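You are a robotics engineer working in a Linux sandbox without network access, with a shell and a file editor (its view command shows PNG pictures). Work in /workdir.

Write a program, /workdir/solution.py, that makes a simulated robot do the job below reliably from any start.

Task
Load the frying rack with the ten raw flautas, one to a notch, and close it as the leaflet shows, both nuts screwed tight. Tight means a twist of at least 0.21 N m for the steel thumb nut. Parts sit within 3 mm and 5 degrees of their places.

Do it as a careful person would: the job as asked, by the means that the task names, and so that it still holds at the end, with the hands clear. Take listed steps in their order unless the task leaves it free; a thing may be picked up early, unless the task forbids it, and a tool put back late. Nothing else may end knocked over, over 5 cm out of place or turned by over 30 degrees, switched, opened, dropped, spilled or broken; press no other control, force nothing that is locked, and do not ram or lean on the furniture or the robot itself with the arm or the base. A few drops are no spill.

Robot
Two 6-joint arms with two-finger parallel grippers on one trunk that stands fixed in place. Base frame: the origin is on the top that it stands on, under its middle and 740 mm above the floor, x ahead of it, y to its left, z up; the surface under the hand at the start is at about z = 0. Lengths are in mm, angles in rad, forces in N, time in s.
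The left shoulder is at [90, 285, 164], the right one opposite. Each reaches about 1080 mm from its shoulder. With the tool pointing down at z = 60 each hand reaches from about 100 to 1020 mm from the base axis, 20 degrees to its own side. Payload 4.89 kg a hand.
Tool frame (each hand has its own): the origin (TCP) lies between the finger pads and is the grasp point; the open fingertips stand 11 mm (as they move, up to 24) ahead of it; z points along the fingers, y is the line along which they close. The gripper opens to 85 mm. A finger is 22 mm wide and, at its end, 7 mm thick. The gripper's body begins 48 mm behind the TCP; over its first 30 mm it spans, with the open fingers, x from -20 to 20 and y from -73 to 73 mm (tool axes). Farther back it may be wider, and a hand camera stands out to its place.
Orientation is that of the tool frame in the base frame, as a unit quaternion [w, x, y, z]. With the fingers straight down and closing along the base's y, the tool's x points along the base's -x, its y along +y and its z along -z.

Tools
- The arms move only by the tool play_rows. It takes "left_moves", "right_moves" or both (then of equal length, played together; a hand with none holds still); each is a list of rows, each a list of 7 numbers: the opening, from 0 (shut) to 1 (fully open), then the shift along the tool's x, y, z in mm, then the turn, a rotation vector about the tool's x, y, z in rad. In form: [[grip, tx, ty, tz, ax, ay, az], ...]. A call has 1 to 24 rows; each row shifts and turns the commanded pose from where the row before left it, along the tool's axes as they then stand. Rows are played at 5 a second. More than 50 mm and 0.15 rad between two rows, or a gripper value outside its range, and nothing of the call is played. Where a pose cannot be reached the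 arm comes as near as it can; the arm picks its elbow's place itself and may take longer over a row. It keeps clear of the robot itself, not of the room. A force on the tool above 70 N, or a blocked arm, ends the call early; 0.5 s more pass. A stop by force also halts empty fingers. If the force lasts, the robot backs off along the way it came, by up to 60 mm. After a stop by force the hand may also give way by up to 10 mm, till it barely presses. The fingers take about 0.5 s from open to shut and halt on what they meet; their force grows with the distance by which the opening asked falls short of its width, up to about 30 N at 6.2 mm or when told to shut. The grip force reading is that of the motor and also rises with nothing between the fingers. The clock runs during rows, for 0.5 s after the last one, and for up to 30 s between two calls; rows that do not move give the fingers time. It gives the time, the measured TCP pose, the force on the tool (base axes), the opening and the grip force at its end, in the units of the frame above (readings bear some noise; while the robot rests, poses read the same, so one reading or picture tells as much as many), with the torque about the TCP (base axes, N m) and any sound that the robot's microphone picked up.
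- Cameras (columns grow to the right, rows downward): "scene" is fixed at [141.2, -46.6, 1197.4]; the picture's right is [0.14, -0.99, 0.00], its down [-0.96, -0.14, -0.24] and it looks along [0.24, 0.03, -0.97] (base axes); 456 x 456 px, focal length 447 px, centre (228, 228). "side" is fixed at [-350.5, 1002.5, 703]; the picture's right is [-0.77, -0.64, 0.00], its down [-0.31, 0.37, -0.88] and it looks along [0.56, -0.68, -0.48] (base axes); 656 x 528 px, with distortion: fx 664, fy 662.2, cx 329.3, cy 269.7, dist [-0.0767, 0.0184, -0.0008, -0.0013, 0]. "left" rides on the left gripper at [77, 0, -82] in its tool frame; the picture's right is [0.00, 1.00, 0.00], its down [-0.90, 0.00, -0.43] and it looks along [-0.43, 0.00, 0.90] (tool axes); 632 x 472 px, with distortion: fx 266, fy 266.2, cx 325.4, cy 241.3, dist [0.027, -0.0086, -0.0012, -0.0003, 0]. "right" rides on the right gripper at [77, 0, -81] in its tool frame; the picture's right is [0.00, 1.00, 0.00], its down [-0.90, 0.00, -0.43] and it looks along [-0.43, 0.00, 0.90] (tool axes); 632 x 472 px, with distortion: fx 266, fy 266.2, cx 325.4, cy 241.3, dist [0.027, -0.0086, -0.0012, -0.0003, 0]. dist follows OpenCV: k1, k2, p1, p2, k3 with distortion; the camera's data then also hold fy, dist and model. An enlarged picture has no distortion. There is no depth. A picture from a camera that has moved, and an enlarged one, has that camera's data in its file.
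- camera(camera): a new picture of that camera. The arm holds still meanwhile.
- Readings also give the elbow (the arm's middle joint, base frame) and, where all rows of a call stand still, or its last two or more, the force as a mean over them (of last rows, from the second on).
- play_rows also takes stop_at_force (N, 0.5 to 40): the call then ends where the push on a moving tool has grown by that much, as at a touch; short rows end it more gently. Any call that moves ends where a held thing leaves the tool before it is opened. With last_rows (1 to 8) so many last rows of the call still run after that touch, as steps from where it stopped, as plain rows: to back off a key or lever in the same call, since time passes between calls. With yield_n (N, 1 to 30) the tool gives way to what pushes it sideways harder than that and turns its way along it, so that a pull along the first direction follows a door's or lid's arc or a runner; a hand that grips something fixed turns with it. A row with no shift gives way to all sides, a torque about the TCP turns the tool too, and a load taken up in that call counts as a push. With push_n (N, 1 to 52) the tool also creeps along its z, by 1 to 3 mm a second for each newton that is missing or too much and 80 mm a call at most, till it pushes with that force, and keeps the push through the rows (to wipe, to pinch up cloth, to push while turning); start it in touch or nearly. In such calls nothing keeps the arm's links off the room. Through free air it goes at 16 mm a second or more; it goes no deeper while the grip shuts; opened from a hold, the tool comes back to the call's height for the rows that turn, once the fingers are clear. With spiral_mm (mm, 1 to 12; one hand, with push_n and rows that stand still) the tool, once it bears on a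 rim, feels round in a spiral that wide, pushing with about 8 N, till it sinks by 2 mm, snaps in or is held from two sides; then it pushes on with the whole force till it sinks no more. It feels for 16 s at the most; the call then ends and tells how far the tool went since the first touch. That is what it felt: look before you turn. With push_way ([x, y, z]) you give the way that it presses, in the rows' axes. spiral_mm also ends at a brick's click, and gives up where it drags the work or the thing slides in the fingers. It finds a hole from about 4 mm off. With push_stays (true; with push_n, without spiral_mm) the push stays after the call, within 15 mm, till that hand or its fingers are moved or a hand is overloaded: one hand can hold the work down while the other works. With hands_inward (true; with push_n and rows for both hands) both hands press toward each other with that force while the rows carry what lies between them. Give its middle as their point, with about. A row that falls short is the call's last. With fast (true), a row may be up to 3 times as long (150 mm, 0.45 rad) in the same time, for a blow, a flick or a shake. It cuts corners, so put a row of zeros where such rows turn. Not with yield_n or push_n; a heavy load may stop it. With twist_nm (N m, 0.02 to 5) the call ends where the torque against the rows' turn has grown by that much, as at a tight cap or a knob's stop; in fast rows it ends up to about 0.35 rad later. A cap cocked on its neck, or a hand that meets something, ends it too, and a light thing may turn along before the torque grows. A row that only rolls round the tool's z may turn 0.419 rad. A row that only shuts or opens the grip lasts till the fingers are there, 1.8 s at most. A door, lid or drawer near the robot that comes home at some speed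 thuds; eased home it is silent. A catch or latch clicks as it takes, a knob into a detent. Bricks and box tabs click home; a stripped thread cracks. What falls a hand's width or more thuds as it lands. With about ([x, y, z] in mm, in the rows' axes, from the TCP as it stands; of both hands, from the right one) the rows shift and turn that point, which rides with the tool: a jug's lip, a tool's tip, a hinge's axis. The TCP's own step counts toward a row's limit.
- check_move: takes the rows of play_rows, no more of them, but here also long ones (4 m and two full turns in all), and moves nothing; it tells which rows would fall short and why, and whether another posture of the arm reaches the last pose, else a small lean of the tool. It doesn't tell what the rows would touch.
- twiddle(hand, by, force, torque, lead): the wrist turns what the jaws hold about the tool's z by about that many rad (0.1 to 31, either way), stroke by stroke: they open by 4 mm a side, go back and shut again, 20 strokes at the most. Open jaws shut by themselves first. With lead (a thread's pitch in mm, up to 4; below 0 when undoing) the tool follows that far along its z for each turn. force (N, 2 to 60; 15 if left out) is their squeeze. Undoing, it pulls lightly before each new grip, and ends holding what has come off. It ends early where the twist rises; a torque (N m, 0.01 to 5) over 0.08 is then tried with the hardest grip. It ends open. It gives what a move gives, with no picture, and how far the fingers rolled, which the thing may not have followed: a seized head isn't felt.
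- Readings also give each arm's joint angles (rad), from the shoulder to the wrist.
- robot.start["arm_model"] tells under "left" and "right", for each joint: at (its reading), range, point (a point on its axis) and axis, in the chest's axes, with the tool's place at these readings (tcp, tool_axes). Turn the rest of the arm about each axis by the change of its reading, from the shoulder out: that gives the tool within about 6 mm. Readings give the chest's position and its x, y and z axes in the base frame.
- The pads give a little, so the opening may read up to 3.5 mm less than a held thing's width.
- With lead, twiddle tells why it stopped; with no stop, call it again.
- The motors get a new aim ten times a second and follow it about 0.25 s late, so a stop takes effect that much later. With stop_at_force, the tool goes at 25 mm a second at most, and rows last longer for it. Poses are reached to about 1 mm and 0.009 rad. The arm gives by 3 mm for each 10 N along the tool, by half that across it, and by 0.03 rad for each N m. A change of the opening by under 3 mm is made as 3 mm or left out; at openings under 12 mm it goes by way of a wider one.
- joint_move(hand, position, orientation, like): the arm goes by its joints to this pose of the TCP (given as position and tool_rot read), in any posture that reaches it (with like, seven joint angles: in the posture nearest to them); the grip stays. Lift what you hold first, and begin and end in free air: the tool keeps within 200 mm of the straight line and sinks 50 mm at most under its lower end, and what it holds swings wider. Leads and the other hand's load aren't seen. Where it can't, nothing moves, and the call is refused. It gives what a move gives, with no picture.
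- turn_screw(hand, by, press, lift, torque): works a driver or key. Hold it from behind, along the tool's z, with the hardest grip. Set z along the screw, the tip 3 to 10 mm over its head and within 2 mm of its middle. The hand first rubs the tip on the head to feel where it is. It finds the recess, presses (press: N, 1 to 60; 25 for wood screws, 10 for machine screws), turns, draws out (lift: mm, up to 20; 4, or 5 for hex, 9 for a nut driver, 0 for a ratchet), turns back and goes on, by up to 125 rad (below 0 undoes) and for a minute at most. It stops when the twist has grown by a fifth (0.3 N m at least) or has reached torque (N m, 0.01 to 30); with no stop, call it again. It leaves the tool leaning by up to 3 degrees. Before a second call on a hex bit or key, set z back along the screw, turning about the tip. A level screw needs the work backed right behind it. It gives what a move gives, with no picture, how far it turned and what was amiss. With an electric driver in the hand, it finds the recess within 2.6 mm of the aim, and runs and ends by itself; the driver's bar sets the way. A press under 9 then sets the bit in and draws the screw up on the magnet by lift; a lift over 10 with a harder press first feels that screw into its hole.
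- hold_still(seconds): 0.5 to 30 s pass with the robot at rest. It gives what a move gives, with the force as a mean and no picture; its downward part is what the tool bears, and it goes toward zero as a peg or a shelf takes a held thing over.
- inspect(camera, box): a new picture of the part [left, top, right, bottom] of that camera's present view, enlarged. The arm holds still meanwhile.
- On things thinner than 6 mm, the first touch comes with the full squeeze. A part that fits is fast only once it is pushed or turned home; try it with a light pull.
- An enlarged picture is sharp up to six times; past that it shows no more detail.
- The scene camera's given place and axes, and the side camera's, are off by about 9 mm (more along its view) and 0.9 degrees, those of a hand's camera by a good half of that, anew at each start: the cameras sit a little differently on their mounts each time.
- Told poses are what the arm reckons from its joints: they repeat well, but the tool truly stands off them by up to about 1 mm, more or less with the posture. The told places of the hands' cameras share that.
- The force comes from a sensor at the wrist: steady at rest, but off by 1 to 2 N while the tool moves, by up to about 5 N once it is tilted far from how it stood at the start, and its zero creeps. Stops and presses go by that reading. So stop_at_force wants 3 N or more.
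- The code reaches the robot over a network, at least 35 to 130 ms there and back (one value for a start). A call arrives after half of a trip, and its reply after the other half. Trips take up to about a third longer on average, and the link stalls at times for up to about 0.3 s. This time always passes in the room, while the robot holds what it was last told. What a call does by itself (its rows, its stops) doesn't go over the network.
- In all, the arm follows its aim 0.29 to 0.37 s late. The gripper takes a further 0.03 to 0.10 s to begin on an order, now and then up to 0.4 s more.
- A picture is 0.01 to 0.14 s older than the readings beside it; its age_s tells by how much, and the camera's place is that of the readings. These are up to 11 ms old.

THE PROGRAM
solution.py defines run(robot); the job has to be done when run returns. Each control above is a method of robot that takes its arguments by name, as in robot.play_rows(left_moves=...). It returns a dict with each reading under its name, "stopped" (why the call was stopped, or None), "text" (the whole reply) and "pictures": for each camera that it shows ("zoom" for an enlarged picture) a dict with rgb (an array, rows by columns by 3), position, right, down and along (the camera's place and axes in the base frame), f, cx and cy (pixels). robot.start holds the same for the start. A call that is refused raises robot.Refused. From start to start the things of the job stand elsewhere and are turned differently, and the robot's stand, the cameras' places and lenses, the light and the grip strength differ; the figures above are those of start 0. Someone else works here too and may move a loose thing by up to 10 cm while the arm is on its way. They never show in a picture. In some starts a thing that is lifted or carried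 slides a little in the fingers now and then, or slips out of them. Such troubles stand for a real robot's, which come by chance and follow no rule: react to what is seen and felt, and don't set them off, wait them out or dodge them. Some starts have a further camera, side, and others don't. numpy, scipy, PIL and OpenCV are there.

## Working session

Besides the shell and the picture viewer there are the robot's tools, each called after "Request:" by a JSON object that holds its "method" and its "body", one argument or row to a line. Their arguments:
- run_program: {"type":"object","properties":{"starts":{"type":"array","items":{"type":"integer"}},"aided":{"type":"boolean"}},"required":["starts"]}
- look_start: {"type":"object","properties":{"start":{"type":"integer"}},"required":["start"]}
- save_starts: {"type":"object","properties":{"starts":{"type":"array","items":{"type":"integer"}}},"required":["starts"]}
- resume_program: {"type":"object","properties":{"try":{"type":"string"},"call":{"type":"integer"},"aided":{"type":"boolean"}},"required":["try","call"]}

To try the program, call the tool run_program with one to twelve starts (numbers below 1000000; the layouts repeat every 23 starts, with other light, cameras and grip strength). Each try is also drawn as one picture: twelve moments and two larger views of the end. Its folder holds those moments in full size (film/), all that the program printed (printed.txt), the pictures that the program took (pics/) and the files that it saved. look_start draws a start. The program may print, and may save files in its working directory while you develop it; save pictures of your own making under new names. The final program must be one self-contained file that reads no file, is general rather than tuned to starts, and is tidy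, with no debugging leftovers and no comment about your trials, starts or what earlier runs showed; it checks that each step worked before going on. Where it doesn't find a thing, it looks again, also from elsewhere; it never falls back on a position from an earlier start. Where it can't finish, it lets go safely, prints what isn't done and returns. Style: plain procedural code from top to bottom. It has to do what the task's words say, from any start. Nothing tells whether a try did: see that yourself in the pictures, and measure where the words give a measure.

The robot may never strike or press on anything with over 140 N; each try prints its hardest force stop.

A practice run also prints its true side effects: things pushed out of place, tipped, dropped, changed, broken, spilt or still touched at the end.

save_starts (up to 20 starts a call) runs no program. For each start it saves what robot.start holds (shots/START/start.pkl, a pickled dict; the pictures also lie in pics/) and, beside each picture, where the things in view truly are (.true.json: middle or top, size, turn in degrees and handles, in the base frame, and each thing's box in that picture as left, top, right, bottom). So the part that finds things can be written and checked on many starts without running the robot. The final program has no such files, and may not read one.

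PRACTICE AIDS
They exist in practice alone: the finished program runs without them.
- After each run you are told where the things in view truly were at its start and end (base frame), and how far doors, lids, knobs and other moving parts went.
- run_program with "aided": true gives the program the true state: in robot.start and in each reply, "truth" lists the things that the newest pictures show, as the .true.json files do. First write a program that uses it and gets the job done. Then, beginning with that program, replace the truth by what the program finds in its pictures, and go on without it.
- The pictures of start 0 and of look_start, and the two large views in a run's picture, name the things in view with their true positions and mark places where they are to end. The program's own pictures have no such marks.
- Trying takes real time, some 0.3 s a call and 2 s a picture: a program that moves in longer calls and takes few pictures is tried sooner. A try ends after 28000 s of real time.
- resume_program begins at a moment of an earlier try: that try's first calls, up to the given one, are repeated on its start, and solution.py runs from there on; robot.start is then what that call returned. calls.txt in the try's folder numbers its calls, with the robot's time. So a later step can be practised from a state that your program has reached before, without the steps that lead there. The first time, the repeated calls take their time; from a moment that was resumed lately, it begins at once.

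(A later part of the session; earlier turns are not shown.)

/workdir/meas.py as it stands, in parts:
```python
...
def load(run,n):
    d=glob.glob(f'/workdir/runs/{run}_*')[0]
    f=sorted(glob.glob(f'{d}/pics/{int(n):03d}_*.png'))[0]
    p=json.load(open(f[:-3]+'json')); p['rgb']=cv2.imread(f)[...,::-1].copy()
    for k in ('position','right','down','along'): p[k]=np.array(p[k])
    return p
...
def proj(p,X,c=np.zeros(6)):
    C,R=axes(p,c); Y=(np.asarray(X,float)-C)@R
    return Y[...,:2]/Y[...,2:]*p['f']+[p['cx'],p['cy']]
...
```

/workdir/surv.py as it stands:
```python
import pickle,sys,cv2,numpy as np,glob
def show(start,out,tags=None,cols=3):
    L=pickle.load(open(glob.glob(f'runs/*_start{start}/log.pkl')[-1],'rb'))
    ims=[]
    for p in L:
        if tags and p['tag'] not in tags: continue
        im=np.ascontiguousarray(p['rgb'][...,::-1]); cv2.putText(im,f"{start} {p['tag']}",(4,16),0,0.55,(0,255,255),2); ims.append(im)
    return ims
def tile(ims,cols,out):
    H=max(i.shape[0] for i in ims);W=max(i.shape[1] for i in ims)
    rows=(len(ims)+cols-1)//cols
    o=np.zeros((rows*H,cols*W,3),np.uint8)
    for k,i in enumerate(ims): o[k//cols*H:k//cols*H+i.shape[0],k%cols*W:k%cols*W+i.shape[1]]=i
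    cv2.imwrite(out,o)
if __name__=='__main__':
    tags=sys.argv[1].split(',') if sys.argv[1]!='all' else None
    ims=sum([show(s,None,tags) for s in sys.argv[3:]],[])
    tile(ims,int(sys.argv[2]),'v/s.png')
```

View /workdir/v/s.png

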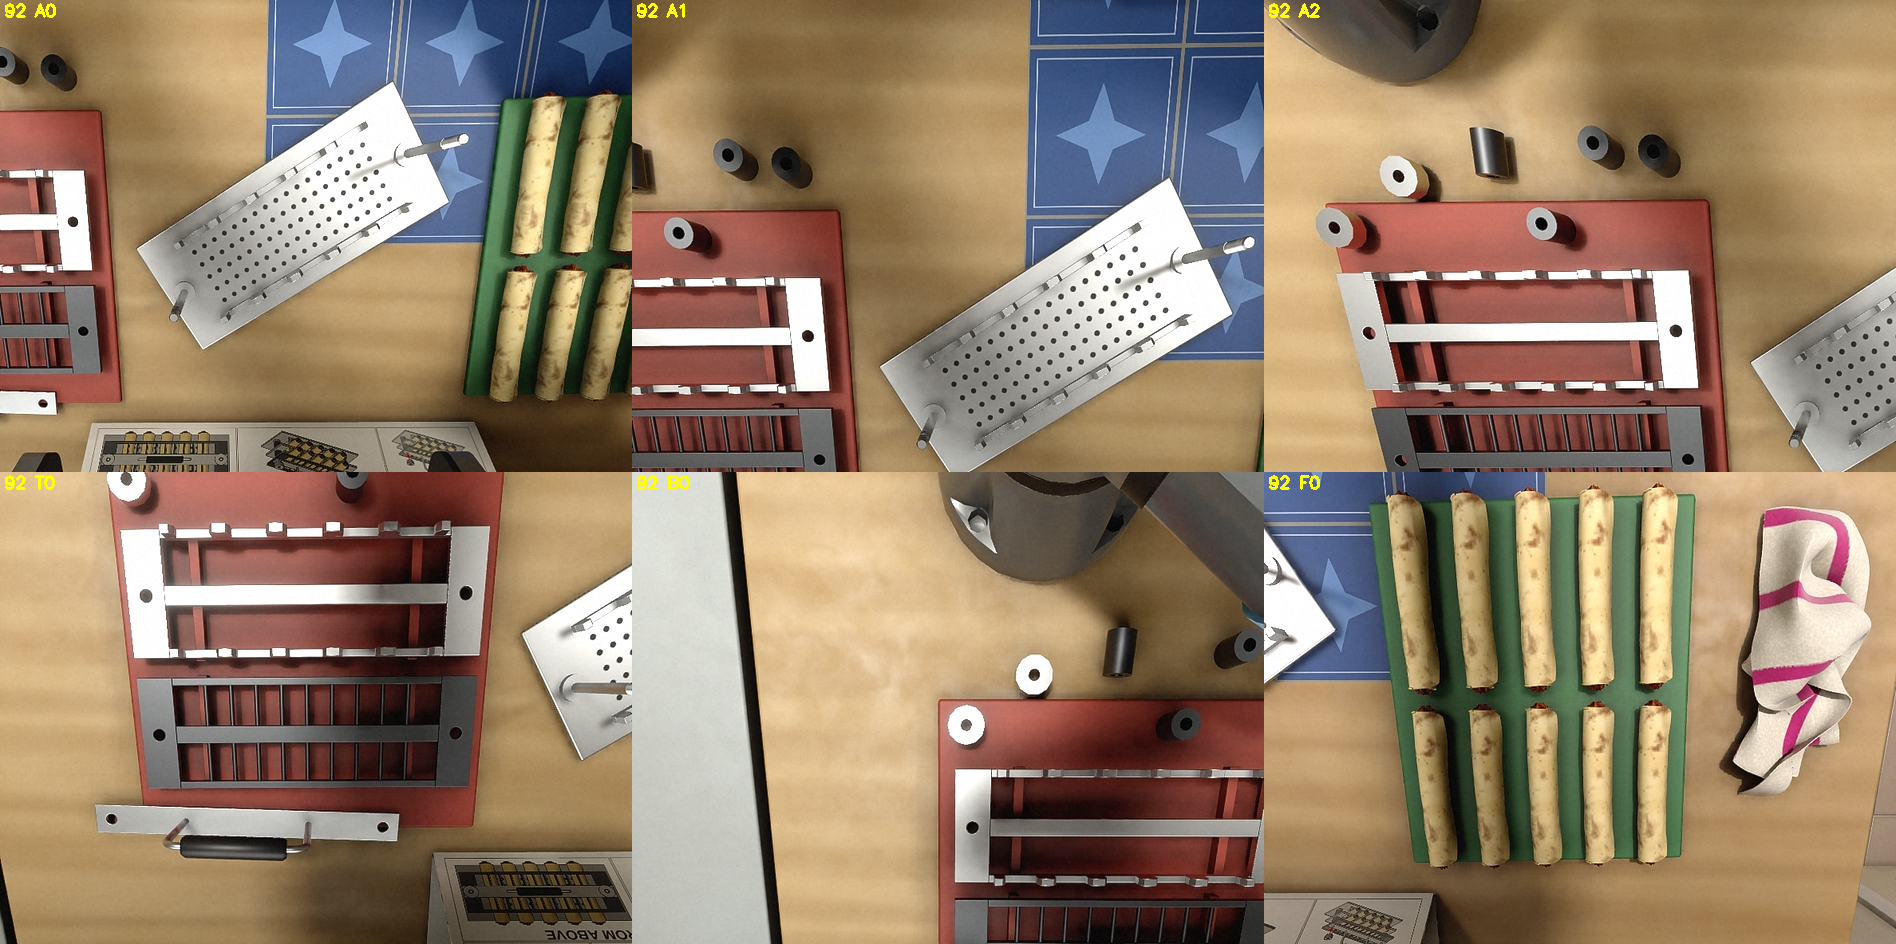

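Request:
{"method": "run_program", "body": {
  "starts": [104,105,106,107,108,109,110,111,112,113,114]
}}

```text
start 104: the program ran to its end; ended at 10 s after 11 calls; force stops 0; side effects: none; picture: runs/009_start104/film.png
truly, at the start (base frame, mm): rack base middle [331.0, 131.0, 59.0], turned 161.0 degrees; raw flauta middle [291.0, 476.0, 20.0], turned -90.0 degrees; raw flauta middle [291.0, 429.0, 20.0], turned -90.0 degrees; raw flauta middle [292.0, 382.0, 20.0], turned -90.0 degrees; raw flauta middle [292.0, 335.0, 20.0], turned -90.0 degrees; raw flauta middle [292.0, 288.0, 20.0], turned -90.0 degrees; dark spacer middle [232.0, -45.0, 15.0], turned -121.0 degrees; dark spacer middle [319.0, -67.0, 15.0], turned 13.0 degrees; raw flauta middle [441.0, 477.0, 20.0], turned -90.0 degrees; raw flauta middle [441.0, 430.0, 20.0], turned -90.0 degrees; raw flauta middle [442.0, 383.0, 20.0], turned -90.0 degrees; raw flauta middle [442.0, 336.0, 20.0], turned -90.0 degrees; raw flauta middle [442.0, 289.0, 20.0], turned -90.0 degrees; dark spacer middle [165.0, -338.0, 15.0], turned -156.0 degrees; dark spacer middle [209.0, -235.0, 23.0], turned -43.0 degrees; notched tier middle [306.0, -255.0, 31.0], turned -89.0 degrees
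truly, at the end (base frame, mm): rack base middle [331.0, 131.0, 59.0], turned 161.0 degrees; raw flauta middle [291.0, 476.0, 20.0], turned -90.0 degrees; raw flauta middle [291.0, 429.0, 20.0], turned -90.0 degrees; raw flauta middle [292.0, 382.0, 20.0], turned -90.0 degrees; raw flauta middle [292.0, 335.0, 20.0], turned -90.0 degrees; raw flauta middle [292.0, 288.0, 20.0], turned -90.0 degrees; dark spacer middle [232.0, -45.0, 15.0], turned -121.0 degrees; dark spacer middle [319.0, -67.0, 15.0], turned 13.0 degrees; raw flauta middle [441.0, 477.0, 20.0], turned -90.0 degrees; raw flauta middle [441.0, 430.0, 20.0], turned -90.0 degrees; raw flauta middle [442.0, 383.0, 20.0], turned -90.0 degrees; raw flauta middle [442.0, 336.0, 20.0], turned -90.0 degrees; raw flauta middle [442.0, 289.0, 20.0], turned -90.0 degrees; dark spacer middle [165.0, -338.0, 15.0], turned -156.0 degrees; dark spacer middle [209.0, -235.0, 23.0], turned -43.0 degrees; notched tier middle [306.0, -255.0, 31.0], turned -89.0 degrees
left [430. 480. 330.] [-0.1  0.2  0.3] [-0.002 -0.002 -0.002] None [-0.525, -0.34, 0.0, 1.894, 1.553, 1.571, -0.524] [-0.525 -0.525]
right [364. -80. 387.] [-0.1  0.1 -0. ] [ 0.004 -0.002  0.002] None [0.504, -0.061, 0.0, 1.499, 1.307, 1.503, 0.501] [0.504 0.5  ]
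right [ 444. -330.  357.] [-0.3  0.   0.9] [0. 0. 0.] None [-0.106, -0.194, 0.0, 1.688, 1.346, 1.587, -0.105] [-0.105 -0.104]
right [ 334. -480.  357.] [-1.6  0.1 -0.4] [0. 0. 0.] None [-0.625, -0.483, 0.0, 1.878, 1.272, 1.66, -0.62] [-0.628 -0.622]
left [424. 330. 357.] [ 1.  -0.3 -0.7] [0.002 0.002 0.002] None [-0.112, -0.243, 0.0, 1.723, 1.328, 1.587, -0.113] [-0.111 -0.109]

start 105: the program ran to its end; ended at 12 s after 11 calls; force stops 0; side effects: none; picture: runs/009_start105/film.png
truly, at the start (base frame, mm): rack base middle [322.0, -37.0, 59.0], turned -173.0 degrees; raw flauta middle [288.0, 325.0, 20.0], turned -92.0 degrees; raw flauta middle [286.0, 278.0, 20.0], turned -92.0 degrees; raw flauta middle [285.0, 231.0, 20.0], turned -92.0 degrees; raw flauta middle [283.0, 184.0, 20.0], turned -92.0 degrees; raw flauta middle [282.0, 137.0, 20.0], turned -92.0 degrees; dark spacer middle [195.0, -323.0, 15.0], turned -151.0 degrees; dark spacer middle [220.0, -175.0, 15.0], turned 152.0 degrees; raw flauta middle [438.0, 320.0, 20.0], turned -92.0 degrees; raw flauta middle [436.0, 273.0, 20.0], turned -92.0 degrees; raw flauta middle [435.0, 226.0, 20.0], turned -92.0 degrees; raw flauta middle [433.0, 179.0, 20.0], turned -92.0 degrees; raw flauta middle [432.0, 132.0, 20.0], turned -92.0 degrees; dark spacer middle [238.0, -361.0, 23.0], turned -90.0 degrees; dark spacer middle [184.0, -408.0, 15.0], turned -24.0 degrees; notched tier middle [315.0, -395.0, 31.0], turned -90.0 degrees
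truly, at the end (base frame, mm): rack base middle [322.0, -37.0, 59.0], turned -173.0 degrees; raw flauta middle [288.0, 325.0, 20.0], turned -92.0 degrees; raw flauta middle [286.0, 278.0, 20.0], turned -92.0 degrees; raw flauta middle [285.0, 231.0, 20.0], turned -92.0 degrees; raw flauta middle [283.0, 184.0, 20.0], turned -92.0 degrees; raw flauta middle [282.0, 137.0, 20.0], turned -92.0 degrees; dark spacer middle [195.0, -323.0, 15.0], turned -151.0 degrees; dark spacer middle [220.0, -175.0, 15.0], turned 152.0 degrees; raw flauta middle [438.0, 320.0, 20.0], turned -92.0 degrees; raw flauta middle [436.0, 273.0, 20.0], turned -92.0 degrees; raw flauta middle [435.0, 226.0, 20.0], turned -92.0 degrees; raw flauta middle [433.0, 179.0, 20.0], turned -92.0 degrees; raw flauta middle [432.0, 132.0, 20.0], turned -92.0 degrees; dark spacer middle [238.0, -361.0, 23.0], turned -90.0 degrees; dark spacer middle [184.0, -408.0, 15.0], turned -24.0 degrees; notched tier middle [315.0, -395.0, 31.0], turned -90.0 degrees
left [430. 480. 330.] [ 0.2 -0.4 -0.3] [ 0.    -0.002  0.   ] None [-0.527, -0.342, 0.0, 1.894, 1.552, 1.569, -0.527] [-0.525 -0.525]
right [364. -80. 387.] [-0.  -0.5  0. ] [0. 0. 0.] None [0.503, -0.061, 0.0, 1.499, 1.307, 1.499, 0.497] [0.504 0.499]
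right [ 444. -330.  357.] [ 0.3  0.4 -0.1] [0. 0. 0.] None [-0.105, -0.194, 0.0, 1.686, 1.344, 1.587, -0.105] [-0.105 -0.104]
right [ 334. -480.  357.] [-0.   0.4  0.6] [0. 0. 0.] None [-0.628, -0.489, 0.0, 1.883, 1.272, 1.658, -0.623] [-0.628 -0.623]
left [424. 330. 357.] [0.2 0.7 0.4] [-0.002  0.004 -0.   ] None [-0.113, -0.241, 0.0, 1.723, 1.33, 1.59, -0.112] [-0.11  -0.109]

start 106: the program ran to its end; ended at 12 s after 11 calls; force stops 0; side effects: none; picture: runs/009_start106/film.png
truly, at the start (base frame, mm): rack base middle [372.0, 153.0, 59.0], turned 4.0 degrees; raw flauta middle [272.0, 468.0, 20.0], turned -88.0 degrees; raw flauta middle [273.0, 421.0, 20.0], turned -88.0 degrees; raw flauta middle [275.0, 374.0, 20.0], turned -88.0 degrees; raw flauta middle [277.0, 327.0, 20.0], turned -88.0 degrees; raw flauta middle [278.0, 280.0, 20.0], turned -88.0 degrees; dark spacer middle [225.0, -62.0, 10.0], turned 5.0 degrees; dark spacer middle [280.0, 20.0, 15.0], turned 106.0 degrees; raw flauta middle [422.0, 473.0, 20.0], turned -88.0 degrees; raw flauta middle [423.0, 426.0, 20.0], turned -88.0 degrees; raw flauta middle [425.0, 379.0, 20.0], turned -88.0 degrees; raw flauta middle [427.0, 332.0, 20.0], turned -88.0 degrees; raw flauta middle [428.0, 285.0, 20.0], turned -88.0 degrees; dark spacer middle [143.0, -231.0, 15.0], turned -164.0 degrees; dark spacer middle [167.0, -310.0, 15.0], turned 39.0 degrees; notched tier middle [315.0, -245.0, 31.0], turned -90.0 degrees
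truly, at the end (base frame, mm): rack base middle [372.0, 153.0, 59.0], turned 4.0 degrees; raw flauta middle [272.0, 468.0, 20.0], turned -88.0 degrees; raw flauta middle [273.0, 421.0, 20.0], turned -88.0 degrees; raw flauta middle [275.0, 374.0, 20.0], turned -88.0 degrees; raw flauta middle [277.0, 327.0, 20.0], turned -88.0 degrees; raw flauta middle [278.0, 280.0, 20.0], turned -88.0 degrees; dark spacer middle [225.0, -62.0, 10.0], turned 5.0 degrees; dark spacer middle [280.0, 20.0, 15.0], turned 106.0 degrees; raw flauta middle [422.0, 473.0, 20.0], turned -88.0 degrees; raw flauta middle [423.0, 426.0, 20.0], turned -88.0 degrees; raw flauta middle [425.0, 379.0, 20.0], turned -88.0 degrees; raw flauta middle [427.0, 332.0, 20.0], turned -88.0 degrees; raw flauta middle [428.0, 285.0, 20.0], turned -88.0 degrees; dark spacer middle [143.0, -231.0, 15.0], turned -164.0 degrees; dark spacer middle [167.0, -310.0, 15.0], turned 39.0 degrees; notched tier middle [315.0, -245.0, 31.0], turned -90.0 degrees
left [430. 480. 330.] [-0.2  0.   0. ] [-0.002 -0.002 -0.002] None [-0.525, -0.34, 0.0, 1.894, 1.553, 1.571, -0.524] [-0.525 -0.525]
right [364. -80. 387.] [0.3 0.7 0.2] [ 0.002 -0.006  0.   ] None [0.506, -0.061, 0.0, 1.501, 1.311, 1.501, 0.501] [0.504 0.499]
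right [ 444. -330.  357.] [ 0.7 -0.5  1.2] [-0.004  0.004 -0.   ] None [-0.11, -0.194, 0.0, 1.688, 1.342, 1.583, -0.108] [-0.105 -0.103]
right [ 334. -480.  357.] [-0.9  0.6 -0.4] [-0.    -0.002  0.002] None [-0.627, -0.487, 0.0, 1.88, 1.272, 1.658, -0.62] [-0.627 -0.622]
left [424. 330. 357.] [ 1.1 -0.3 -0. ] [ 0.004  0.    -0.002] None [-0.115, -0.244, 0.0, 1.724, 1.33, 1.585, -0.112] [-0.111 -0.109]

start 107: the program ran to its end; ended at 11 s after 11 calls; force stops 0; side effects: none; picture: runs/009_start107/film.png
truly, at the start (base frame, mm): rack base middle [348.0, 20.0, 59.0], turned 15.0 degrees; raw flauta middle [278.0, 492.0, 20.0], turned -90.0 degrees; raw flauta middle [278.0, 445.0, 20.0], turned -90.0 degrees; raw flauta middle [279.0, 398.0, 20.0], turned -90.0 degrees; raw flauta middle [279.0, 351.0, 20.0], turned -90.0 degrees; raw flauta middle [279.0, 304.0, 20.0], turned -90.0 degrees; dark spacer middle [238.0, -113.0, 23.0], turned -90.0 degrees; dark spacer middle [184.0, -169.0, 10.0], turned 84.0 degrees; raw flauta middle [428.0, 493.0, 20.0], turned -90.0 degrees; raw flauta middle [428.0, 446.0, 20.0], turned -90.0 degrees; raw flauta middle [429.0, 399.0, 20.0], turned -90.0 degrees; raw flauta middle [429.0, 352.0, 20.0], turned -90.0 degrees; raw flauta middle [429.0, 305.0, 20.0], turned -90.0 degrees; dark spacer middle [52.0, -179.0, 15.0], turned -167.0 degrees; dark spacer middle [205.0, -221.0, 15.0], turned -121.0 degrees; notched tier middle [315.0, -245.0, 31.0], turned -90.0 degrees
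truly, at the end (base frame, mm): rack base middle [348.0, 20.0, 59.0], turned 15.0 degrees; raw flauta middle [278.0, 492.0, 20.0], turned -90.0 degrees; raw flauta middle [278.0, 445.0, 20.0], turned -90.0 degrees; raw flauta middle [279.0, 398.0, 20.0], turned -90.0 degrees; raw flauta middle [279.0, 351.0, 20.0], turned -90.0 degrees; raw flauta middle [279.0, 304.0, 20.0], turned -90.0 degrees; dark spacer middle [238.0, -113.0, 23.0], turned -90.0 degrees; dark spacer middle [184.0, -169.0, 10.0], turned 84.0 degrees; raw flauta middle [428.0, 493.0, 20.0], turned -90.0 degrees; raw flauta middle [428.0, 446.0, 20.0], turned -90.0 degrees; raw flauta middle [429.0, 399.0, 20.0], turned -90.0 degrees; raw flauta middle [429.0, 352.0, 20.0], turned -90.0 degrees; raw flauta middle [429.0, 305.0, 20.0], turned -90.0 degrees; dark spacer middle [52.0, -179.0, 15.0], turned -167.0 degrees; dark spacer middle [205.0, -221.0, 15.0], turned -121.0 degrees; notched tier middle [315.0, -245.0, 31.0], turned -90.0 degrees
left [430. 480. 330.] [ 0.2 -0.5 -0.2] [0. 0. 0.] None [-0.525, -0.34, 0.0, 1.892, 1.55, 1.571, -0.525] [-0.525 -0.525]
right [364. -80. 387.] [-0.  -0.1  0. ] [-0.004 -0.004 -0.   ] None [0.503, -0.063, 0.0, 1.503, 1.311, 1.497, 0.497] [0.504 0.499]
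right [ 444. -330.  357.] [ 1.2 -0.1 -0.5] [0.002 0.002 0.   ] None [-0.105, -0.194, 0.0, 1.684, 1.34, 1.588, -0.103] [-0.105 -0.104]
right [ 334. -480.  357.] [-0.2  0.4 -0.9] [0.002 0.002 0.   ] None [-0.625, -0.485, 0.0, 1.878, 1.271, 1.662, -0.62] [-0.627 -0.622]
left [424. 330. 357.] [-0.   0.2  0.1] [0. 0. 0.] None [-0.112, -0.241, 0.0, 1.723, 1.332, 1.588, -0.11] [-0.11  -0.109]

start 108: the program ran to its end; ended at 12 s after 11 calls; force stops 0; side effects: none; picture: runs/009_start108/film.png
truly, at the start (base frame, mm): rack base middle [383.0, -25.0, 59.0], turned -95.0 degrees; raw flauta middle [284.0, 373.0, 20.0], turned -88.0 degrees; raw flauta middle [285.0, 326.0, 20.0], turned -88.0 degrees; raw flauta middle [286.0, 279.0, 20.0], turned -88.0 degrees; raw flauta middle [287.0, 232.0, 20.0], turned -88.0 degrees; raw flauta middle [289.0, 185.0, 20.0], turned -88.0 degrees; dark spacer middle [252.0, -82.0, 15.0], turned -58.0 degrees; dark spacer middle [216.0, -154.0, 15.0], turned -50.0 degrees; raw flauta middle [434.0, 377.0, 20.0], turned -88.0 degrees; raw flauta middle [435.0, 330.0, 20.0], turned -88.0 degrees; raw flauta middle [436.0, 283.0, 20.0], turned -88.0 degrees; raw flauta middle [437.0, 236.0, 20.0], turned -88.0 degrees; raw flauta middle [439.0, 189.0, 20.0], turned -88.0 degrees; dark spacer middle [148.0, -375.0, 15.0], turned -13.0 degrees; dark spacer middle [220.0, -359.0, 23.0], turned -150.0 degrees; notched tier middle [315.0, -345.0, 31.0], turned -90.0 degrees
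truly, at the end (base frame, mm): rack base middle [383.0, -25.0, 59.0], turned -95.0 degrees; raw flauta middle [284.0, 373.0, 20.0], turned -88.0 degrees; raw flauta middle [285.0, 326.0, 20.0], turned -88.0 degrees; raw flauta middle [286.0, 279.0, 20.0], turned -88.0 degrees; raw flauta middle [287.0, 232.0, 20.0], turned -88.0 degrees; raw flauta middle [289.0, 185.0, 20.0], turned -88.0 degrees; dark spacer middle [252.0, -82.0, 15.0], turned -58.0 degrees; dark spacer middle [216.0, -154.0, 15.0], turned -50.0 degrees; raw flauta middle [434.0, 377.0, 20.0], turned -88.0 degrees; raw flauta middle [435.0, 330.0, 20.0], turned -88.0 degrees; raw flauta middle [436.0, 283.0, 20.0], turned -88.0 degrees; raw flauta middle [437.0, 236.0, 20.0], turned -88.0 degrees; raw flauta middle [439.0, 189.0, 20.0], turned -88.0 degrees; dark spacer middle [148.0, -375.0, 15.0], turned -13.0 degrees; dark spacer middle [220.0, -359.0, 23.0], turned -150.0 degrees; notched tier middle [315.0, -345.0, 31.0], turned -90.0 degrees
left [430. 480. 330.] [-0.2 -0.1 -0.3] [0. 0. 0.] None [-0.525, -0.34, 0.0, 1.89, 1.552, 1.571, -0.525] [-0.525 -0.525]
right [364. -80. 387.] [-0.3 -0.4 -0. ] [ 0.004  0.    -0.002] None [0.503, -0.059, 0.0, 1.497, 1.304, 1.501, 0.497] [0.504 0.499]
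right [ 444. -330.  357.] [0.9 0.1 0.8] [-0.006  0.002 -0.002] None [-0.11, -0.195, 0.0, 1.689, 1.342, 1.581, -0.11] [-0.105 -0.104]
right [ 334. -480.  357.] [ 0.4  0.7 -0.6] [0.004 0.    0.002] None [-0.625, -0.487, 0.0, 1.878, 1.271, 1.662, -0.618] [-0.627 -0.622]
left [424. 330. 357.] [0.6 0.6 0.4] [-0.002  0.    -0.   ] None [-0.112, -0.244, 0.0, 1.726, 1.333, 1.59, -0.112] [-0.111 -0.109]

start 109: the program ran to its end; ended at 11 s after 11 calls; force stops 0; side effects: none; picture: runs/009_start109/film.png
truly, at the start (base frame, mm): rack base middle [314.0, 28.0, 59.0], turned 165.0 degrees; raw flauta middle [291.0, 477.0, 20.0], turned -92.0 degrees; raw flauta middle [289.0, 430.0, 20.0], turned -92.0 degrees; raw flauta middle [288.0, 383.0, 20.0], turned -92.0 degrees; raw flauta middle [286.0, 336.0, 20.0], turned -92.0 degrees; raw flauta middle [284.0, 289.0, 20.0], turned -92.0 degrees; dark spacer middle [238.0, -113.0, 23.0], turned -90.0 degrees; dark spacer middle [173.0, -148.0, 15.0], turned 9.0 degrees; raw flauta middle [441.0, 472.0, 20.0], turned -92.0 degrees; raw flauta middle [439.0, 425.0, 20.0], turned -92.0 degrees; raw flauta middle [438.0, 378.0, 20.0], turned -92.0 degrees; raw flauta middle [436.0, 331.0, 20.0], turned -92.0 degrees; raw flauta middle [434.0, 284.0, 20.0], turned -92.0 degrees; dark spacer middle [178.0, -294.0, 15.0], turned -110.0 degrees; dark spacer middle [194.0, -210.0, 15.0], turned -32.0 degrees; notched tier middle [315.0, -245.0, 31.0], turned -90.0 degrees
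truly, at the end (base frame, mm): rack base middle [314.0, 28.0, 59.0], turned 165.0 degrees; raw flauta middle [291.0, 477.0, 20.0], turned -92.0 degrees; raw flauta middle [289.0, 430.0, 20.0], turned -92.0 degrees; raw flauta middle [288.0, 383.0, 20.0], turned -92.0 degrees; raw flauta middle [286.0, 336.0, 20.0], turned -92.0 degrees; raw flauta middle [284.0, 289.0, 20.0], turned -92.0 degrees; dark spacer middle [238.0, -113.0, 23.0], turned -90.0 degrees; dark spacer middle [173.0, -148.0, 15.0], turned 9.0 degrees; raw flauta middle [441.0, 472.0, 20.0], turned -92.0 degrees; raw flauta middle [439.0, 425.0, 20.0], turned -92.0 degrees; raw flauta middle [438.0, 378.0, 20.0], turned -92.0 degrees; raw flauta middle [436.0, 331.0, 20.0], turned -92.0 degrees; raw flauta middle [434.0, 284.0, 20.0], turned -92.0 degrees; dark spacer middle [178.0, -294.0, 15.0], turned -110.0 degrees; dark spacer middle [194.0, -210.0, 15.0], turned -32.0 degrees; notched tier middle [315.0, -245.0, 31.0], turned -90.0 degrees
left [430. 480. 330.] [-0.2  0.1 -0.1] [0. 0. 0.] None [-0.525, -0.34, 0.0, 1.892, 1.552, 1.571, -0.525] [-0.525 -0.525]
right [364. -80. 387.] [ 0.1 -0.4  0.3] [0. 0. 0.] None [0.503, -0.063, 0.0, 1.501, 1.309, 1.499, 0.497] [0.504 0.499]
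right [ 444. -330.  357.] [-0.   0.4 -0.1] [0.002 0.    0.   ] None [-0.105, -0.192, 0.0, 1.686, 1.344, 1.587, -0.103] [-0.105 -0.104]
right [ 334. -480.  357.] [-0.7  0.3  0. ] [0.002 0.    0.   ] None [-0.627, -0.487, 0.0, 1.881, 1.274, 1.66, -0.621] [-0.628 -0.622]
left [424. 330. 357.] [0.6 0.  0.6] [-0.002  0.    -0.   ] None [-0.11, -0.243, 0.0, 1.724, 1.333, 1.588, -0.11] [-0.11  -0.109]

start 110: the program ran to its end; ended at 11 s after 11 calls; force stops 0; side effects: none; picture: runs/009_start110/film.png
truly, at the start (base frame, mm): rack base middle [392.0, 68.0, 59.0], turned -94.0 degrees; raw flauta middle [294.0, 472.0, 20.0], turned -92.0 degrees; raw flauta middle [292.0, 425.0, 20.0], turned -92.0 degrees; raw flauta middle [291.0, 378.0, 20.0], turned -92.0 degrees; raw flauta middle [289.0, 331.0, 20.0], turned -92.0 degrees; raw flauta middle [288.0, 284.0, 20.0], turned -92.0 degrees; dark spacer middle [207.0, -31.0, 15.0], turned -15.0 degrees; dark spacer middle [204.0, 22.0, 15.0], turned 154.0 degrees; raw flauta middle [444.0, 467.0, 20.0], turned -92.0 degrees; raw flauta middle [442.0, 420.0, 20.0], turned -92.0 degrees; raw flauta middle [441.0, 373.0, 20.0], turned -92.0 degrees; raw flauta middle [439.0, 326.0, 20.0], turned -92.0 degrees; raw flauta middle [438.0, 279.0, 20.0], turned -92.0 degrees; dark spacer middle [141.0, -317.0, 15.0], turned -164.0 degrees; dark spacer middle [157.0, -214.0, 15.0], turned -75.0 degrees; notched tier middle [321.0, -257.0, 31.0], turned -91.0 degrees
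truly, at the end (base frame, mm): rack base middle [392.0, 68.0, 59.0], turned -94.0 degrees; raw flauta middle [294.0, 472.0, 20.0], turned -92.0 degrees; raw flauta middle [292.0, 425.0, 20.0], turned -92.0 degrees; raw flauta middle [291.0, 378.0, 20.0], turned -92.0 degrees; raw flauta middle [289.0, 331.0, 20.0], turned -92.0 degrees; raw flauta middle [288.0, 284.0, 20.0], turned -92.0 degrees; dark spacer middle [207.0, -31.0, 15.0], turned -15.0 degrees; dark spacer middle [204.0, 22.0, 15.0], turned 154.0 degrees; raw flauta middle [444.0, 467.0, 20.0], turned -92.0 degrees; raw flauta middle [442.0, 420.0, 20.0], turned -92.0 degrees; raw flauta middle [441.0, 373.0, 20.0], turned -92.0 degrees; raw flauta middle [439.0, 326.0, 20.0], turned -92.0 degrees; raw flauta middle [438.0, 279.0, 20.0], turned -92.0 degrees; dark spacer middle [141.0, -317.0, 15.0], turned -164.0 degrees; dark spacer middle [157.0, -214.0, 15.0], turned -75.0 degrees; notched tier middle [321.0, -257.0, 31.0], turned -91.0 degrees
left [430. 480. 330.] [ 0.2 -0.1  0.2] [0. 0. 0.] None [-0.525, -0.34, 0.0, 1.892, 1.552, 1.571, -0.525] [-0.525 -0.525]
right [364. -80. 387.] [-0.2 -0.3  0.1] [0. 0. 0.] None [0.503, -0.061, 0.0, 1.501, 1.307, 1.499, 0.497] [0.504 0.499]
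right [ 444. -330.  357.] [ 0.4  0.3 -0.1] [0. 0. 0.] None [-0.106, -0.194, 0.0, 1.686, 1.344, 1.587, -0.105] [-0.105 -0.104]
right [ 334. -480.  357.] [-0.7  0.7 -0.2] [0. 0. 0.] None [-0.627, -0.487, 0.0, 1.88, 1.271, 1.658, -0.621] [-0.628 -0.623]
left [424. 330. 357.] [ 0.1  0.4 -0.1] [-0.004 -0.002 -0.   ] None [-0.11, -0.243, 0.0, 1.724, 1.335, 1.59, -0.108] [-0.11  -0.109]

start 111: the program ran to its end; ended at 11 s after 11 calls; force stops 0; side effects: none; picture: runs/009_start111/film.png
truly, at the start (base frame, mm): rack base middle [331.0, 81.0, 59.0], turned -121.0 degrees; raw flauta middle [287.0, 474.0, 20.0], turned -90.0 degrees; raw flauta middle [287.0, 427.0, 20.0], turned -90.0 degrees; raw flauta middle [287.0, 380.0, 20.0], turned -90.0 degrees; raw flauta middle [287.0, 333.0, 20.0], turned -90.0 degrees; raw flauta middle [287.0, 286.0, 20.0], turned -90.0 degrees; dark spacer middle [185.0, -109.0, 10.0], turned -90.0 degrees; dark spacer middle [238.0, -162.0, 23.0], turned -90.0 degrees; raw flauta middle [437.0, 474.0, 20.0], turned -90.0 degrees; raw flauta middle [437.0, 427.0, 20.0], turned -90.0 degrees; raw flauta middle [437.0, 380.0, 20.0], turned -90.0 degrees; raw flauta middle [437.0, 333.0, 20.0], turned -90.0 degrees; raw flauta middle [437.0, 286.0, 20.0], turned -90.0 degrees; dark spacer middle [111.0, -208.0, 15.0], turned 61.0 degrees; dark spacer middle [141.0, -300.0, 15.0], turned 26.0 degrees; notched tier middle [315.0, -245.0, 31.0], turned -90.0 degrees
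truly, at the end (base frame, mm): rack base middle [331.0, 81.0, 59.0], turned -121.0 degrees; raw flauta middle [287.0, 474.0, 20.0], turned -90.0 degrees; raw flauta middle [287.0, 427.0, 20.0], turned -90.0 degrees; raw flauta middle [287.0, 380.0, 20.0], turned -90.0 degrees; raw flauta middle [287.0, 333.0, 20.0], turned -90.0 degrees; raw flauta middle [287.0, 286.0, 20.0], turned -90.0 degrees; dark spacer middle [185.0, -109.0, 10.0], turned -90.0 degrees; dark spacer middle [238.0, -162.0, 23.0], turned -90.0 degrees; raw flauta middle [437.0, 474.0, 20.0], turned -90.0 degrees; raw flauta middle [437.0, 427.0, 20.0], turned -90.0 degrees; raw flauta middle [437.0, 380.0, 20.0], turned -90.0 degrees; raw flauta middle [437.0, 333.0, 20.0], turned -90.0 degrees; raw flauta middle [437.0, 286.0, 20.0], turned -90.0 degrees; dark spacer middle [111.0, -208.0, 15.0], turned 61.0 degrees; dark spacer middle [141.0, -300.0, 15.0], turned 26.0 degrees; notched tier middle [315.0, -245.0, 31.0], turned -90.0 degrees
left [430. 480. 330.] [ 0.1 -0.1  0.2] [0. 0. 0.] None [-0.525, -0.34, 0.0, 1.894, 1.553, 1.571, -0.525] [-0.525 -0.525]
right [364. -80. 387.] [-0.1 -0.3 -0.5] [0.    0.002 0.   ] None [0.503, -0.061, 0.0, 1.497, 1.304, 1.497, 0.497] [0.504 0.499]
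right [ 444. -330.  357.] [0.3 0.3 0.1] [0. 0. 0.] None [-0.105, -0.192, 0.0, 1.686, 1.342, 1.587, -0.105] [-0.105 -0.104]
right [ 334. -480.  357.] [ 0.   0.2 -0.4] [0. 0. 0.] None [-0.63, -0.487, 0.0, 1.88, 1.271, 1.658, -0.623] [-0.628 -0.622]
left [424. 330. 357.] [0.1 0.3 0.1] [ 0.002 -0.002  0.   ] None [-0.113, -0.243, 0.0, 1.724, 1.333, 1.587, -0.112] [-0.11  -0.109]

start 112: the program ran to its end; ended at 11 s after 11 calls; force stops 0; side effects: none; picture: runs/009_start112/film.png
truly, at the start (base frame, mm): rack base middle [304.0, 137.0, 59.0], turned 4.0 degrees; raw flauta middle [278.0, 480.0, 20.0], turned -91.0 degrees; raw flauta middle [277.0, 433.0, 20.0], turned -91.0 degrees; raw flauta middle [276.0, 386.0, 20.0], turned -91.0 degrees; raw flauta middle [275.0, 339.0, 20.0], turned -91.0 degrees; raw flauta middle [274.0, 292.0, 20.0], turned -91.0 degrees; dark spacer middle [257.0, 27.0, 15.0], turned -4.0 degrees; dark spacer middle [298.0, -30.0, 15.0], turned -17.0 degrees; raw flauta middle [428.0, 477.0, 20.0], turned -91.0 degrees; raw flauta middle [427.0, 430.0, 20.0], turned -91.0 degrees; raw flauta middle [426.0, 383.0, 20.0], turned -91.0 degrees; raw flauta middle [425.0, 336.0, 20.0], turned -91.0 degrees; raw flauta middle [424.0, 289.0, 20.0], turned -91.0 degrees; dark spacer middle [139.0, -259.0, 15.0], turned -156.0 degrees; dark spacer middle [238.0, -203.0, 23.0], turned 117.0 degrees; notched tier middle [315.0, -245.0, 31.0], turned -90.0 degrees
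truly, at the end (base frame, mm): rack base middle [304.0, 137.0, 59.0], turned 4.0 degrees; raw flauta middle [278.0, 480.0, 20.0], turned -91.0 degrees; raw flauta middle [277.0, 433.0, 20.0], turned -91.0 degrees; raw flauta middle [276.0, 386.0, 20.0], turned -91.0 degrees; raw flauta middle [275.0, 339.0, 20.0], turned -91.0 degrees; raw flauta middle [274.0, 292.0, 20.0], turned -91.0 degrees; dark spacer middle [257.0, 27.0, 15.0], turned -4.0 degrees; dark spacer middle [298.0, -30.0, 15.0], turned -17.0 degrees; raw flauta middle [428.0, 477.0, 20.0], turned -91.0 degrees; raw flauta middle [427.0, 430.0, 20.0], turned -91.0 degrees; raw flauta middle [426.0, 383.0, 20.0], turned -91.0 degrees; raw flauta middle [425.0, 336.0, 20.0], turned -91.0 degrees; raw flauta middle [424.0, 289.0, 20.0], turned -91.0 degrees; dark spacer middle [139.0, -259.0, 15.0], turned -156.0 degrees; dark spacer middle [238.0, -203.0, 23.0], turned 117.0 degrees; notched tier middle [315.0, -245.0, 31.0], turned -90.0 degrees
left [430. 480. 330.] [ 0.2 -0.5  0.1] [0. 0. 0.] None [-0.525, -0.34, 0.0, 1.892, 1.552, 1.571, -0.525] [-0.525 -0.525]
right [364. -80. 387.] [ 0.4  0.6 -0. ] [ 0.    -0.002 -0.002] None [0.504, -0.061, 0.0, 1.501, 1.309, 1.499, 0.499] [0.504 0.499]
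right [ 444. -330.  357.] [ 0.4 -1.   0.3] [-0.002 -0.002 -0.002] None [-0.11, -0.195, 0.0, 1.688, 1.346, 1.587, -0.11] [-0.105 -0.103]
right [ 334. -480.  357.] [ 0.2  0.9 -0.3] [0.002 0.008 0.   ] None [-0.623, -0.483, 0.0, 1.878, 1.267, 1.663, -0.616] [-0.627 -0.622]
left [424. 330. 357.] [-0.2  0.2 -0.4] [ 0.    -0.002  0.   ] None [-0.113, -0.243, 0.0, 1.724, 1.333, 1.587, -0.11] [-0.111 -0.109]

start 113: the program ran to its end; ended at 12 s after 11 calls; force stops 0; side effects: none; picture: runs/009_start113/film.png
truly, at the start (base frame, mm): rack base middle [347.0, 22.0, 59.0], turned -163.0 degrees; raw flauta middle [281.0, 389.0, 20.0], turned -90.0 degrees; raw flauta middle [281.0, 342.0, 20.0], turned -90.0 degrees; raw flauta middle [281.0, 295.0, 20.0], turned -90.0 degrees; raw flauta middle [281.0, 248.0, 20.0], turned -90.0 degrees; raw flauta middle [281.0, 201.0, 20.0], turned -90.0 degrees; dark spacer middle [343.0, -154.0, 15.0], turned -2.0 degrees; dark spacer middle [204.0, -242.0, 15.0], turned 20.0 degrees; raw flauta middle [431.0, 389.0, 20.0], turned -90.0 degrees; raw flauta middle [431.0, 342.0, 20.0], turned -90.0 degrees; raw flauta middle [431.0, 295.0, 20.0], turned -90.0 degrees; raw flauta middle [431.0, 248.0, 20.0], turned -90.0 degrees; raw flauta middle [431.0, 201.0, 20.0], turned -90.0 degrees; dark spacer middle [238.0, -311.0, 23.0], turned -90.0 degrees; dark spacer middle [197.0, -437.0, 15.0], turned -89.0 degrees; notched tier middle [315.0, -345.0, 31.0], turned -90.0 degrees
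truly, at the end (base frame, mm): rack base middle [347.0, 22.0, 59.0], turned -163.0 degrees; raw flauta middle [281.0, 389.0, 20.0], turned -90.0 degrees; raw flauta middle [281.0, 342.0, 20.0], turned -90.0 degrees; raw flauta middle [281.0, 295.0, 20.0], turned -90.0 degrees; raw flauta middle [281.0, 248.0, 20.0], turned -90.0 degrees; raw flauta middle [281.0, 201.0, 20.0], turned -90.0 degrees; dark spacer middle [343.0, -154.0, 15.0], turned -2.0 degrees; dark spacer middle [204.0, -242.0, 15.0], turned 20.0 degrees; raw flauta middle [431.0, 389.0, 20.0], turned -90.0 degrees; raw flauta middle [431.0, 342.0, 20.0], turned -90.0 degrees; raw flauta middle [431.0, 295.0, 20.0], turned -90.0 degrees; raw flauta middle [431.0, 248.0, 20.0], turned -90.0 degrees; raw flauta middle [431.0, 201.0, 20.0], turned -90.0 degrees; dark spacer middle [238.0, -311.0, 23.0], turned -90.0 degrees; dark spacer middle [197.0, -437.0, 15.0], turned -89.0 degrees; notched tier middle [315.0, -345.0, 31.0], turned -90.0 degrees
left [430. 480. 330.] [ 0.4 -0.3  0. ] [0. 0. 0.] None [-0.527, -0.342, 0.0, 1.894, 1.552, 1.571, -0.527] [-0.525 -0.525]
right [364. -80. 387.] [0.  0.1 0.4] [ 0.    -0.002  0.   ] None [0.504, -0.061, 0.0, 1.503, 1.311, 1.501, 0.499] [0.504 0.499]
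right [ 444. -330.  357.] [ 0.1 -0.1 -0.2] [ 0.    -0.002  0.   ] None [-0.106, -0.194, 0.0, 1.686, 1.346, 1.587, -0.106] [-0.105 -0.104]
right [ 334. -480.  357.] [ 0.2  0.8 -0.2] [0.    0.002 0.   ] None [-0.627, -0.487, 0.0, 1.88, 1.269, 1.66, -0.621] [-0.628 -0.623]
left [424. 330. 357.] [-0.5  0.5  0.3] [0.    0.004 0.   ] None [-0.112, -0.239, 0.0, 1.723, 1.33, 1.588, -0.11] [-0.11  -0.109]

start 114: the program ran to its end; ended at 11 s after 11 calls; force stops 0; side effects: none; picture: runs/009_start114/film.png
truly, at the start (base frame, mm): rack base middle [338.0, 85.0, 59.0], turned 116.0 degrees; raw flauta middle [287.0, 474.0, 20.0], turned -90.0 degrees; raw flauta middle [287.0, 427.0, 20.0], turned -90.0 degrees; raw flauta middle [287.0, 380.0, 20.0], turned -90.0 degrees; raw flauta middle [287.0, 333.0, 20.0], turned -90.0 degrees; raw flauta middle [287.0, 286.0, 20.0], turned -90.0 degrees; dark spacer middle [191.0, 28.0, 15.0], turned 98.0 degrees; dark spacer middle [180.0, -112.0, 15.0], turned -7.0 degrees; raw flauta middle [437.0, 474.0, 20.0], turned -90.0 degrees; raw flauta middle [437.0, 427.0, 20.0], turned -90.0 degrees; raw flauta middle [437.0, 380.0, 20.0], turned -90.0 degrees; raw flauta middle [437.0, 333.0, 20.0], turned -90.0 degrees; raw flauta middle [437.0, 286.0, 20.0], turned -90.0 degrees; dark spacer middle [180.0, -220.0, 15.0], turned -33.0 degrees; dark spacer middle [225.0, -219.0, 23.0], turned -10.0 degrees; notched tier middle [315.0, -245.0, 31.0], turned -90.0 degrees
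truly, at the end (base frame, mm): rack base middle [338.0, 85.0, 59.0], turned 116.0 degrees; raw flauta middle [287.0, 474.0, 20.0], turned -90.0 degrees; raw flauta middle [287.0, 427.0, 20.0], turned -90.0 degrees; raw flauta middle [287.0, 380.0, 20.0], turned -90.0 degrees; raw flauta middle [287.0, 333.0, 20.0], turned -90.0 degrees; raw flauta middle [287.0, 286.0, 20.0], turned -90.0 degrees; dark spacer middle [191.0, 28.0, 15.0], turned 98.0 degrees; dark spacer middle [180.0, -112.0, 15.0], turned -7.0 degrees; raw flauta middle [437.0, 474.0, 20.0], turned -90.0 degrees; raw flauta middle [437.0, 427.0, 20.0], turned -90.0 degrees; raw flauta middle [437.0, 380.0, 20.0], turned -90.0 degrees; raw flauta middle [437.0, 333.0, 20.0], turned -90.0 degrees; raw flauta middle [437.0, 286.0, 20.0], turned -90.0 degrees; dark spacer middle [180.0, -220.0, 15.0], turned -33.0 degrees; dark spacer middle [225.0, -219.0, 23.0], turned -10.0 degrees; notched tier middle [315.0, -245.0, 31.0], turned -90.0 degrees
left [430. 480. 330.] [-0.1 -0.3  0.3] [0. 0. 0.] None [-0.525, -0.34, 0.0, 1.894, 1.553, 1.571, -0.525] [-0.525 -0.525]
right [364. -80. 387.] [ 0.1  0.1 -0.2] [0.002 0.    0.   ] None [0.504, -0.061, 0.0, 1.497, 1.306, 1.499, 0.499] [0.504 0.5  ]
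right [ 444. -330.  357.] [0.2 0.1 0.6] [-0.004  0.002 -0.   ] None [-0.108, -0.194, 0.0, 1.688, 1.344, 1.585, -0.106] [-0.105 -0.104]
right [ 334. -480.  357.] [-0.3  0.3 -0.5] [ 0.002 -0.002  0.002] None [-0.628, -0.487, 0.0, 1.88, 1.274, 1.658, -0.621] [-0.628 -0.622]
left [424. 330. 357.] [-0.2  0.4  0.1] [-0.002 -0.004 -0.   ] None [-0.112, -0.244, 0.0, 1.726, 1.335, 1.59, -0.11] [-0.111 -0.109]
```

```bash
cd /workdir; cat > bird.py <<'E'
import pickle,sys,cv2,numpy as np,glob
from meas import proj
from surv import tile
def bird(start,x0=20,x1=560,y0=-620,y1=260,res=1.25,z=15):
    L=pickle.load(open(glob.glob(f'runs/*_start{start}/log.pkl')[-1],'rb'))
    X,Y=np.meshgrid(np.arange(x1,x0,-res),np.arange(y1,y0,-res),indexing='ij')
    P=np.stack([X,Y,0*X+z],-1)
    out=np.zeros(X.shape+(3,),np.uint8); best=np.full(X.shape,1e9)
    for p in L:
        for k in ('position','right','down','along'): p[k]=np.array(p[k])
        uv=proj(p,P).astype(np.float32)
        ok=(uv[...,0]>1)&(uv[...,0]<630)&(uv[...,1]>1)&(uv[...,1]<(440 if p['tag']=='A0' else 470))
        c=np.hypot(X-p['position'][0],Y-p['position'][1])+(30 if p['tag']=='A0' else 0)
        m=ok&(c<best); best[m]=c[m]
        im=cv2.remap(p['rgb'][...,::-1].copy(),uv[...,0],uv[...,1],cv2.INTER_LINEAR)
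        out[m]=im[m]
    cv2.putText(out,f"{start} L{int(start)%23}",(4,16),0,0.55,(0,255,255),2)
    return out
if __name__=='__main__':
    tile([bird(s) for s in sys.argv[2:]],3,sys.argv[1])
E
python bird.py v/b1.png 92 93 94 95 96 97 98 99 100 101 102 103; python bird.py v/b2.png 104 105 106 107 108 109 110 111 112 113 114
```

```text
(no output)
```

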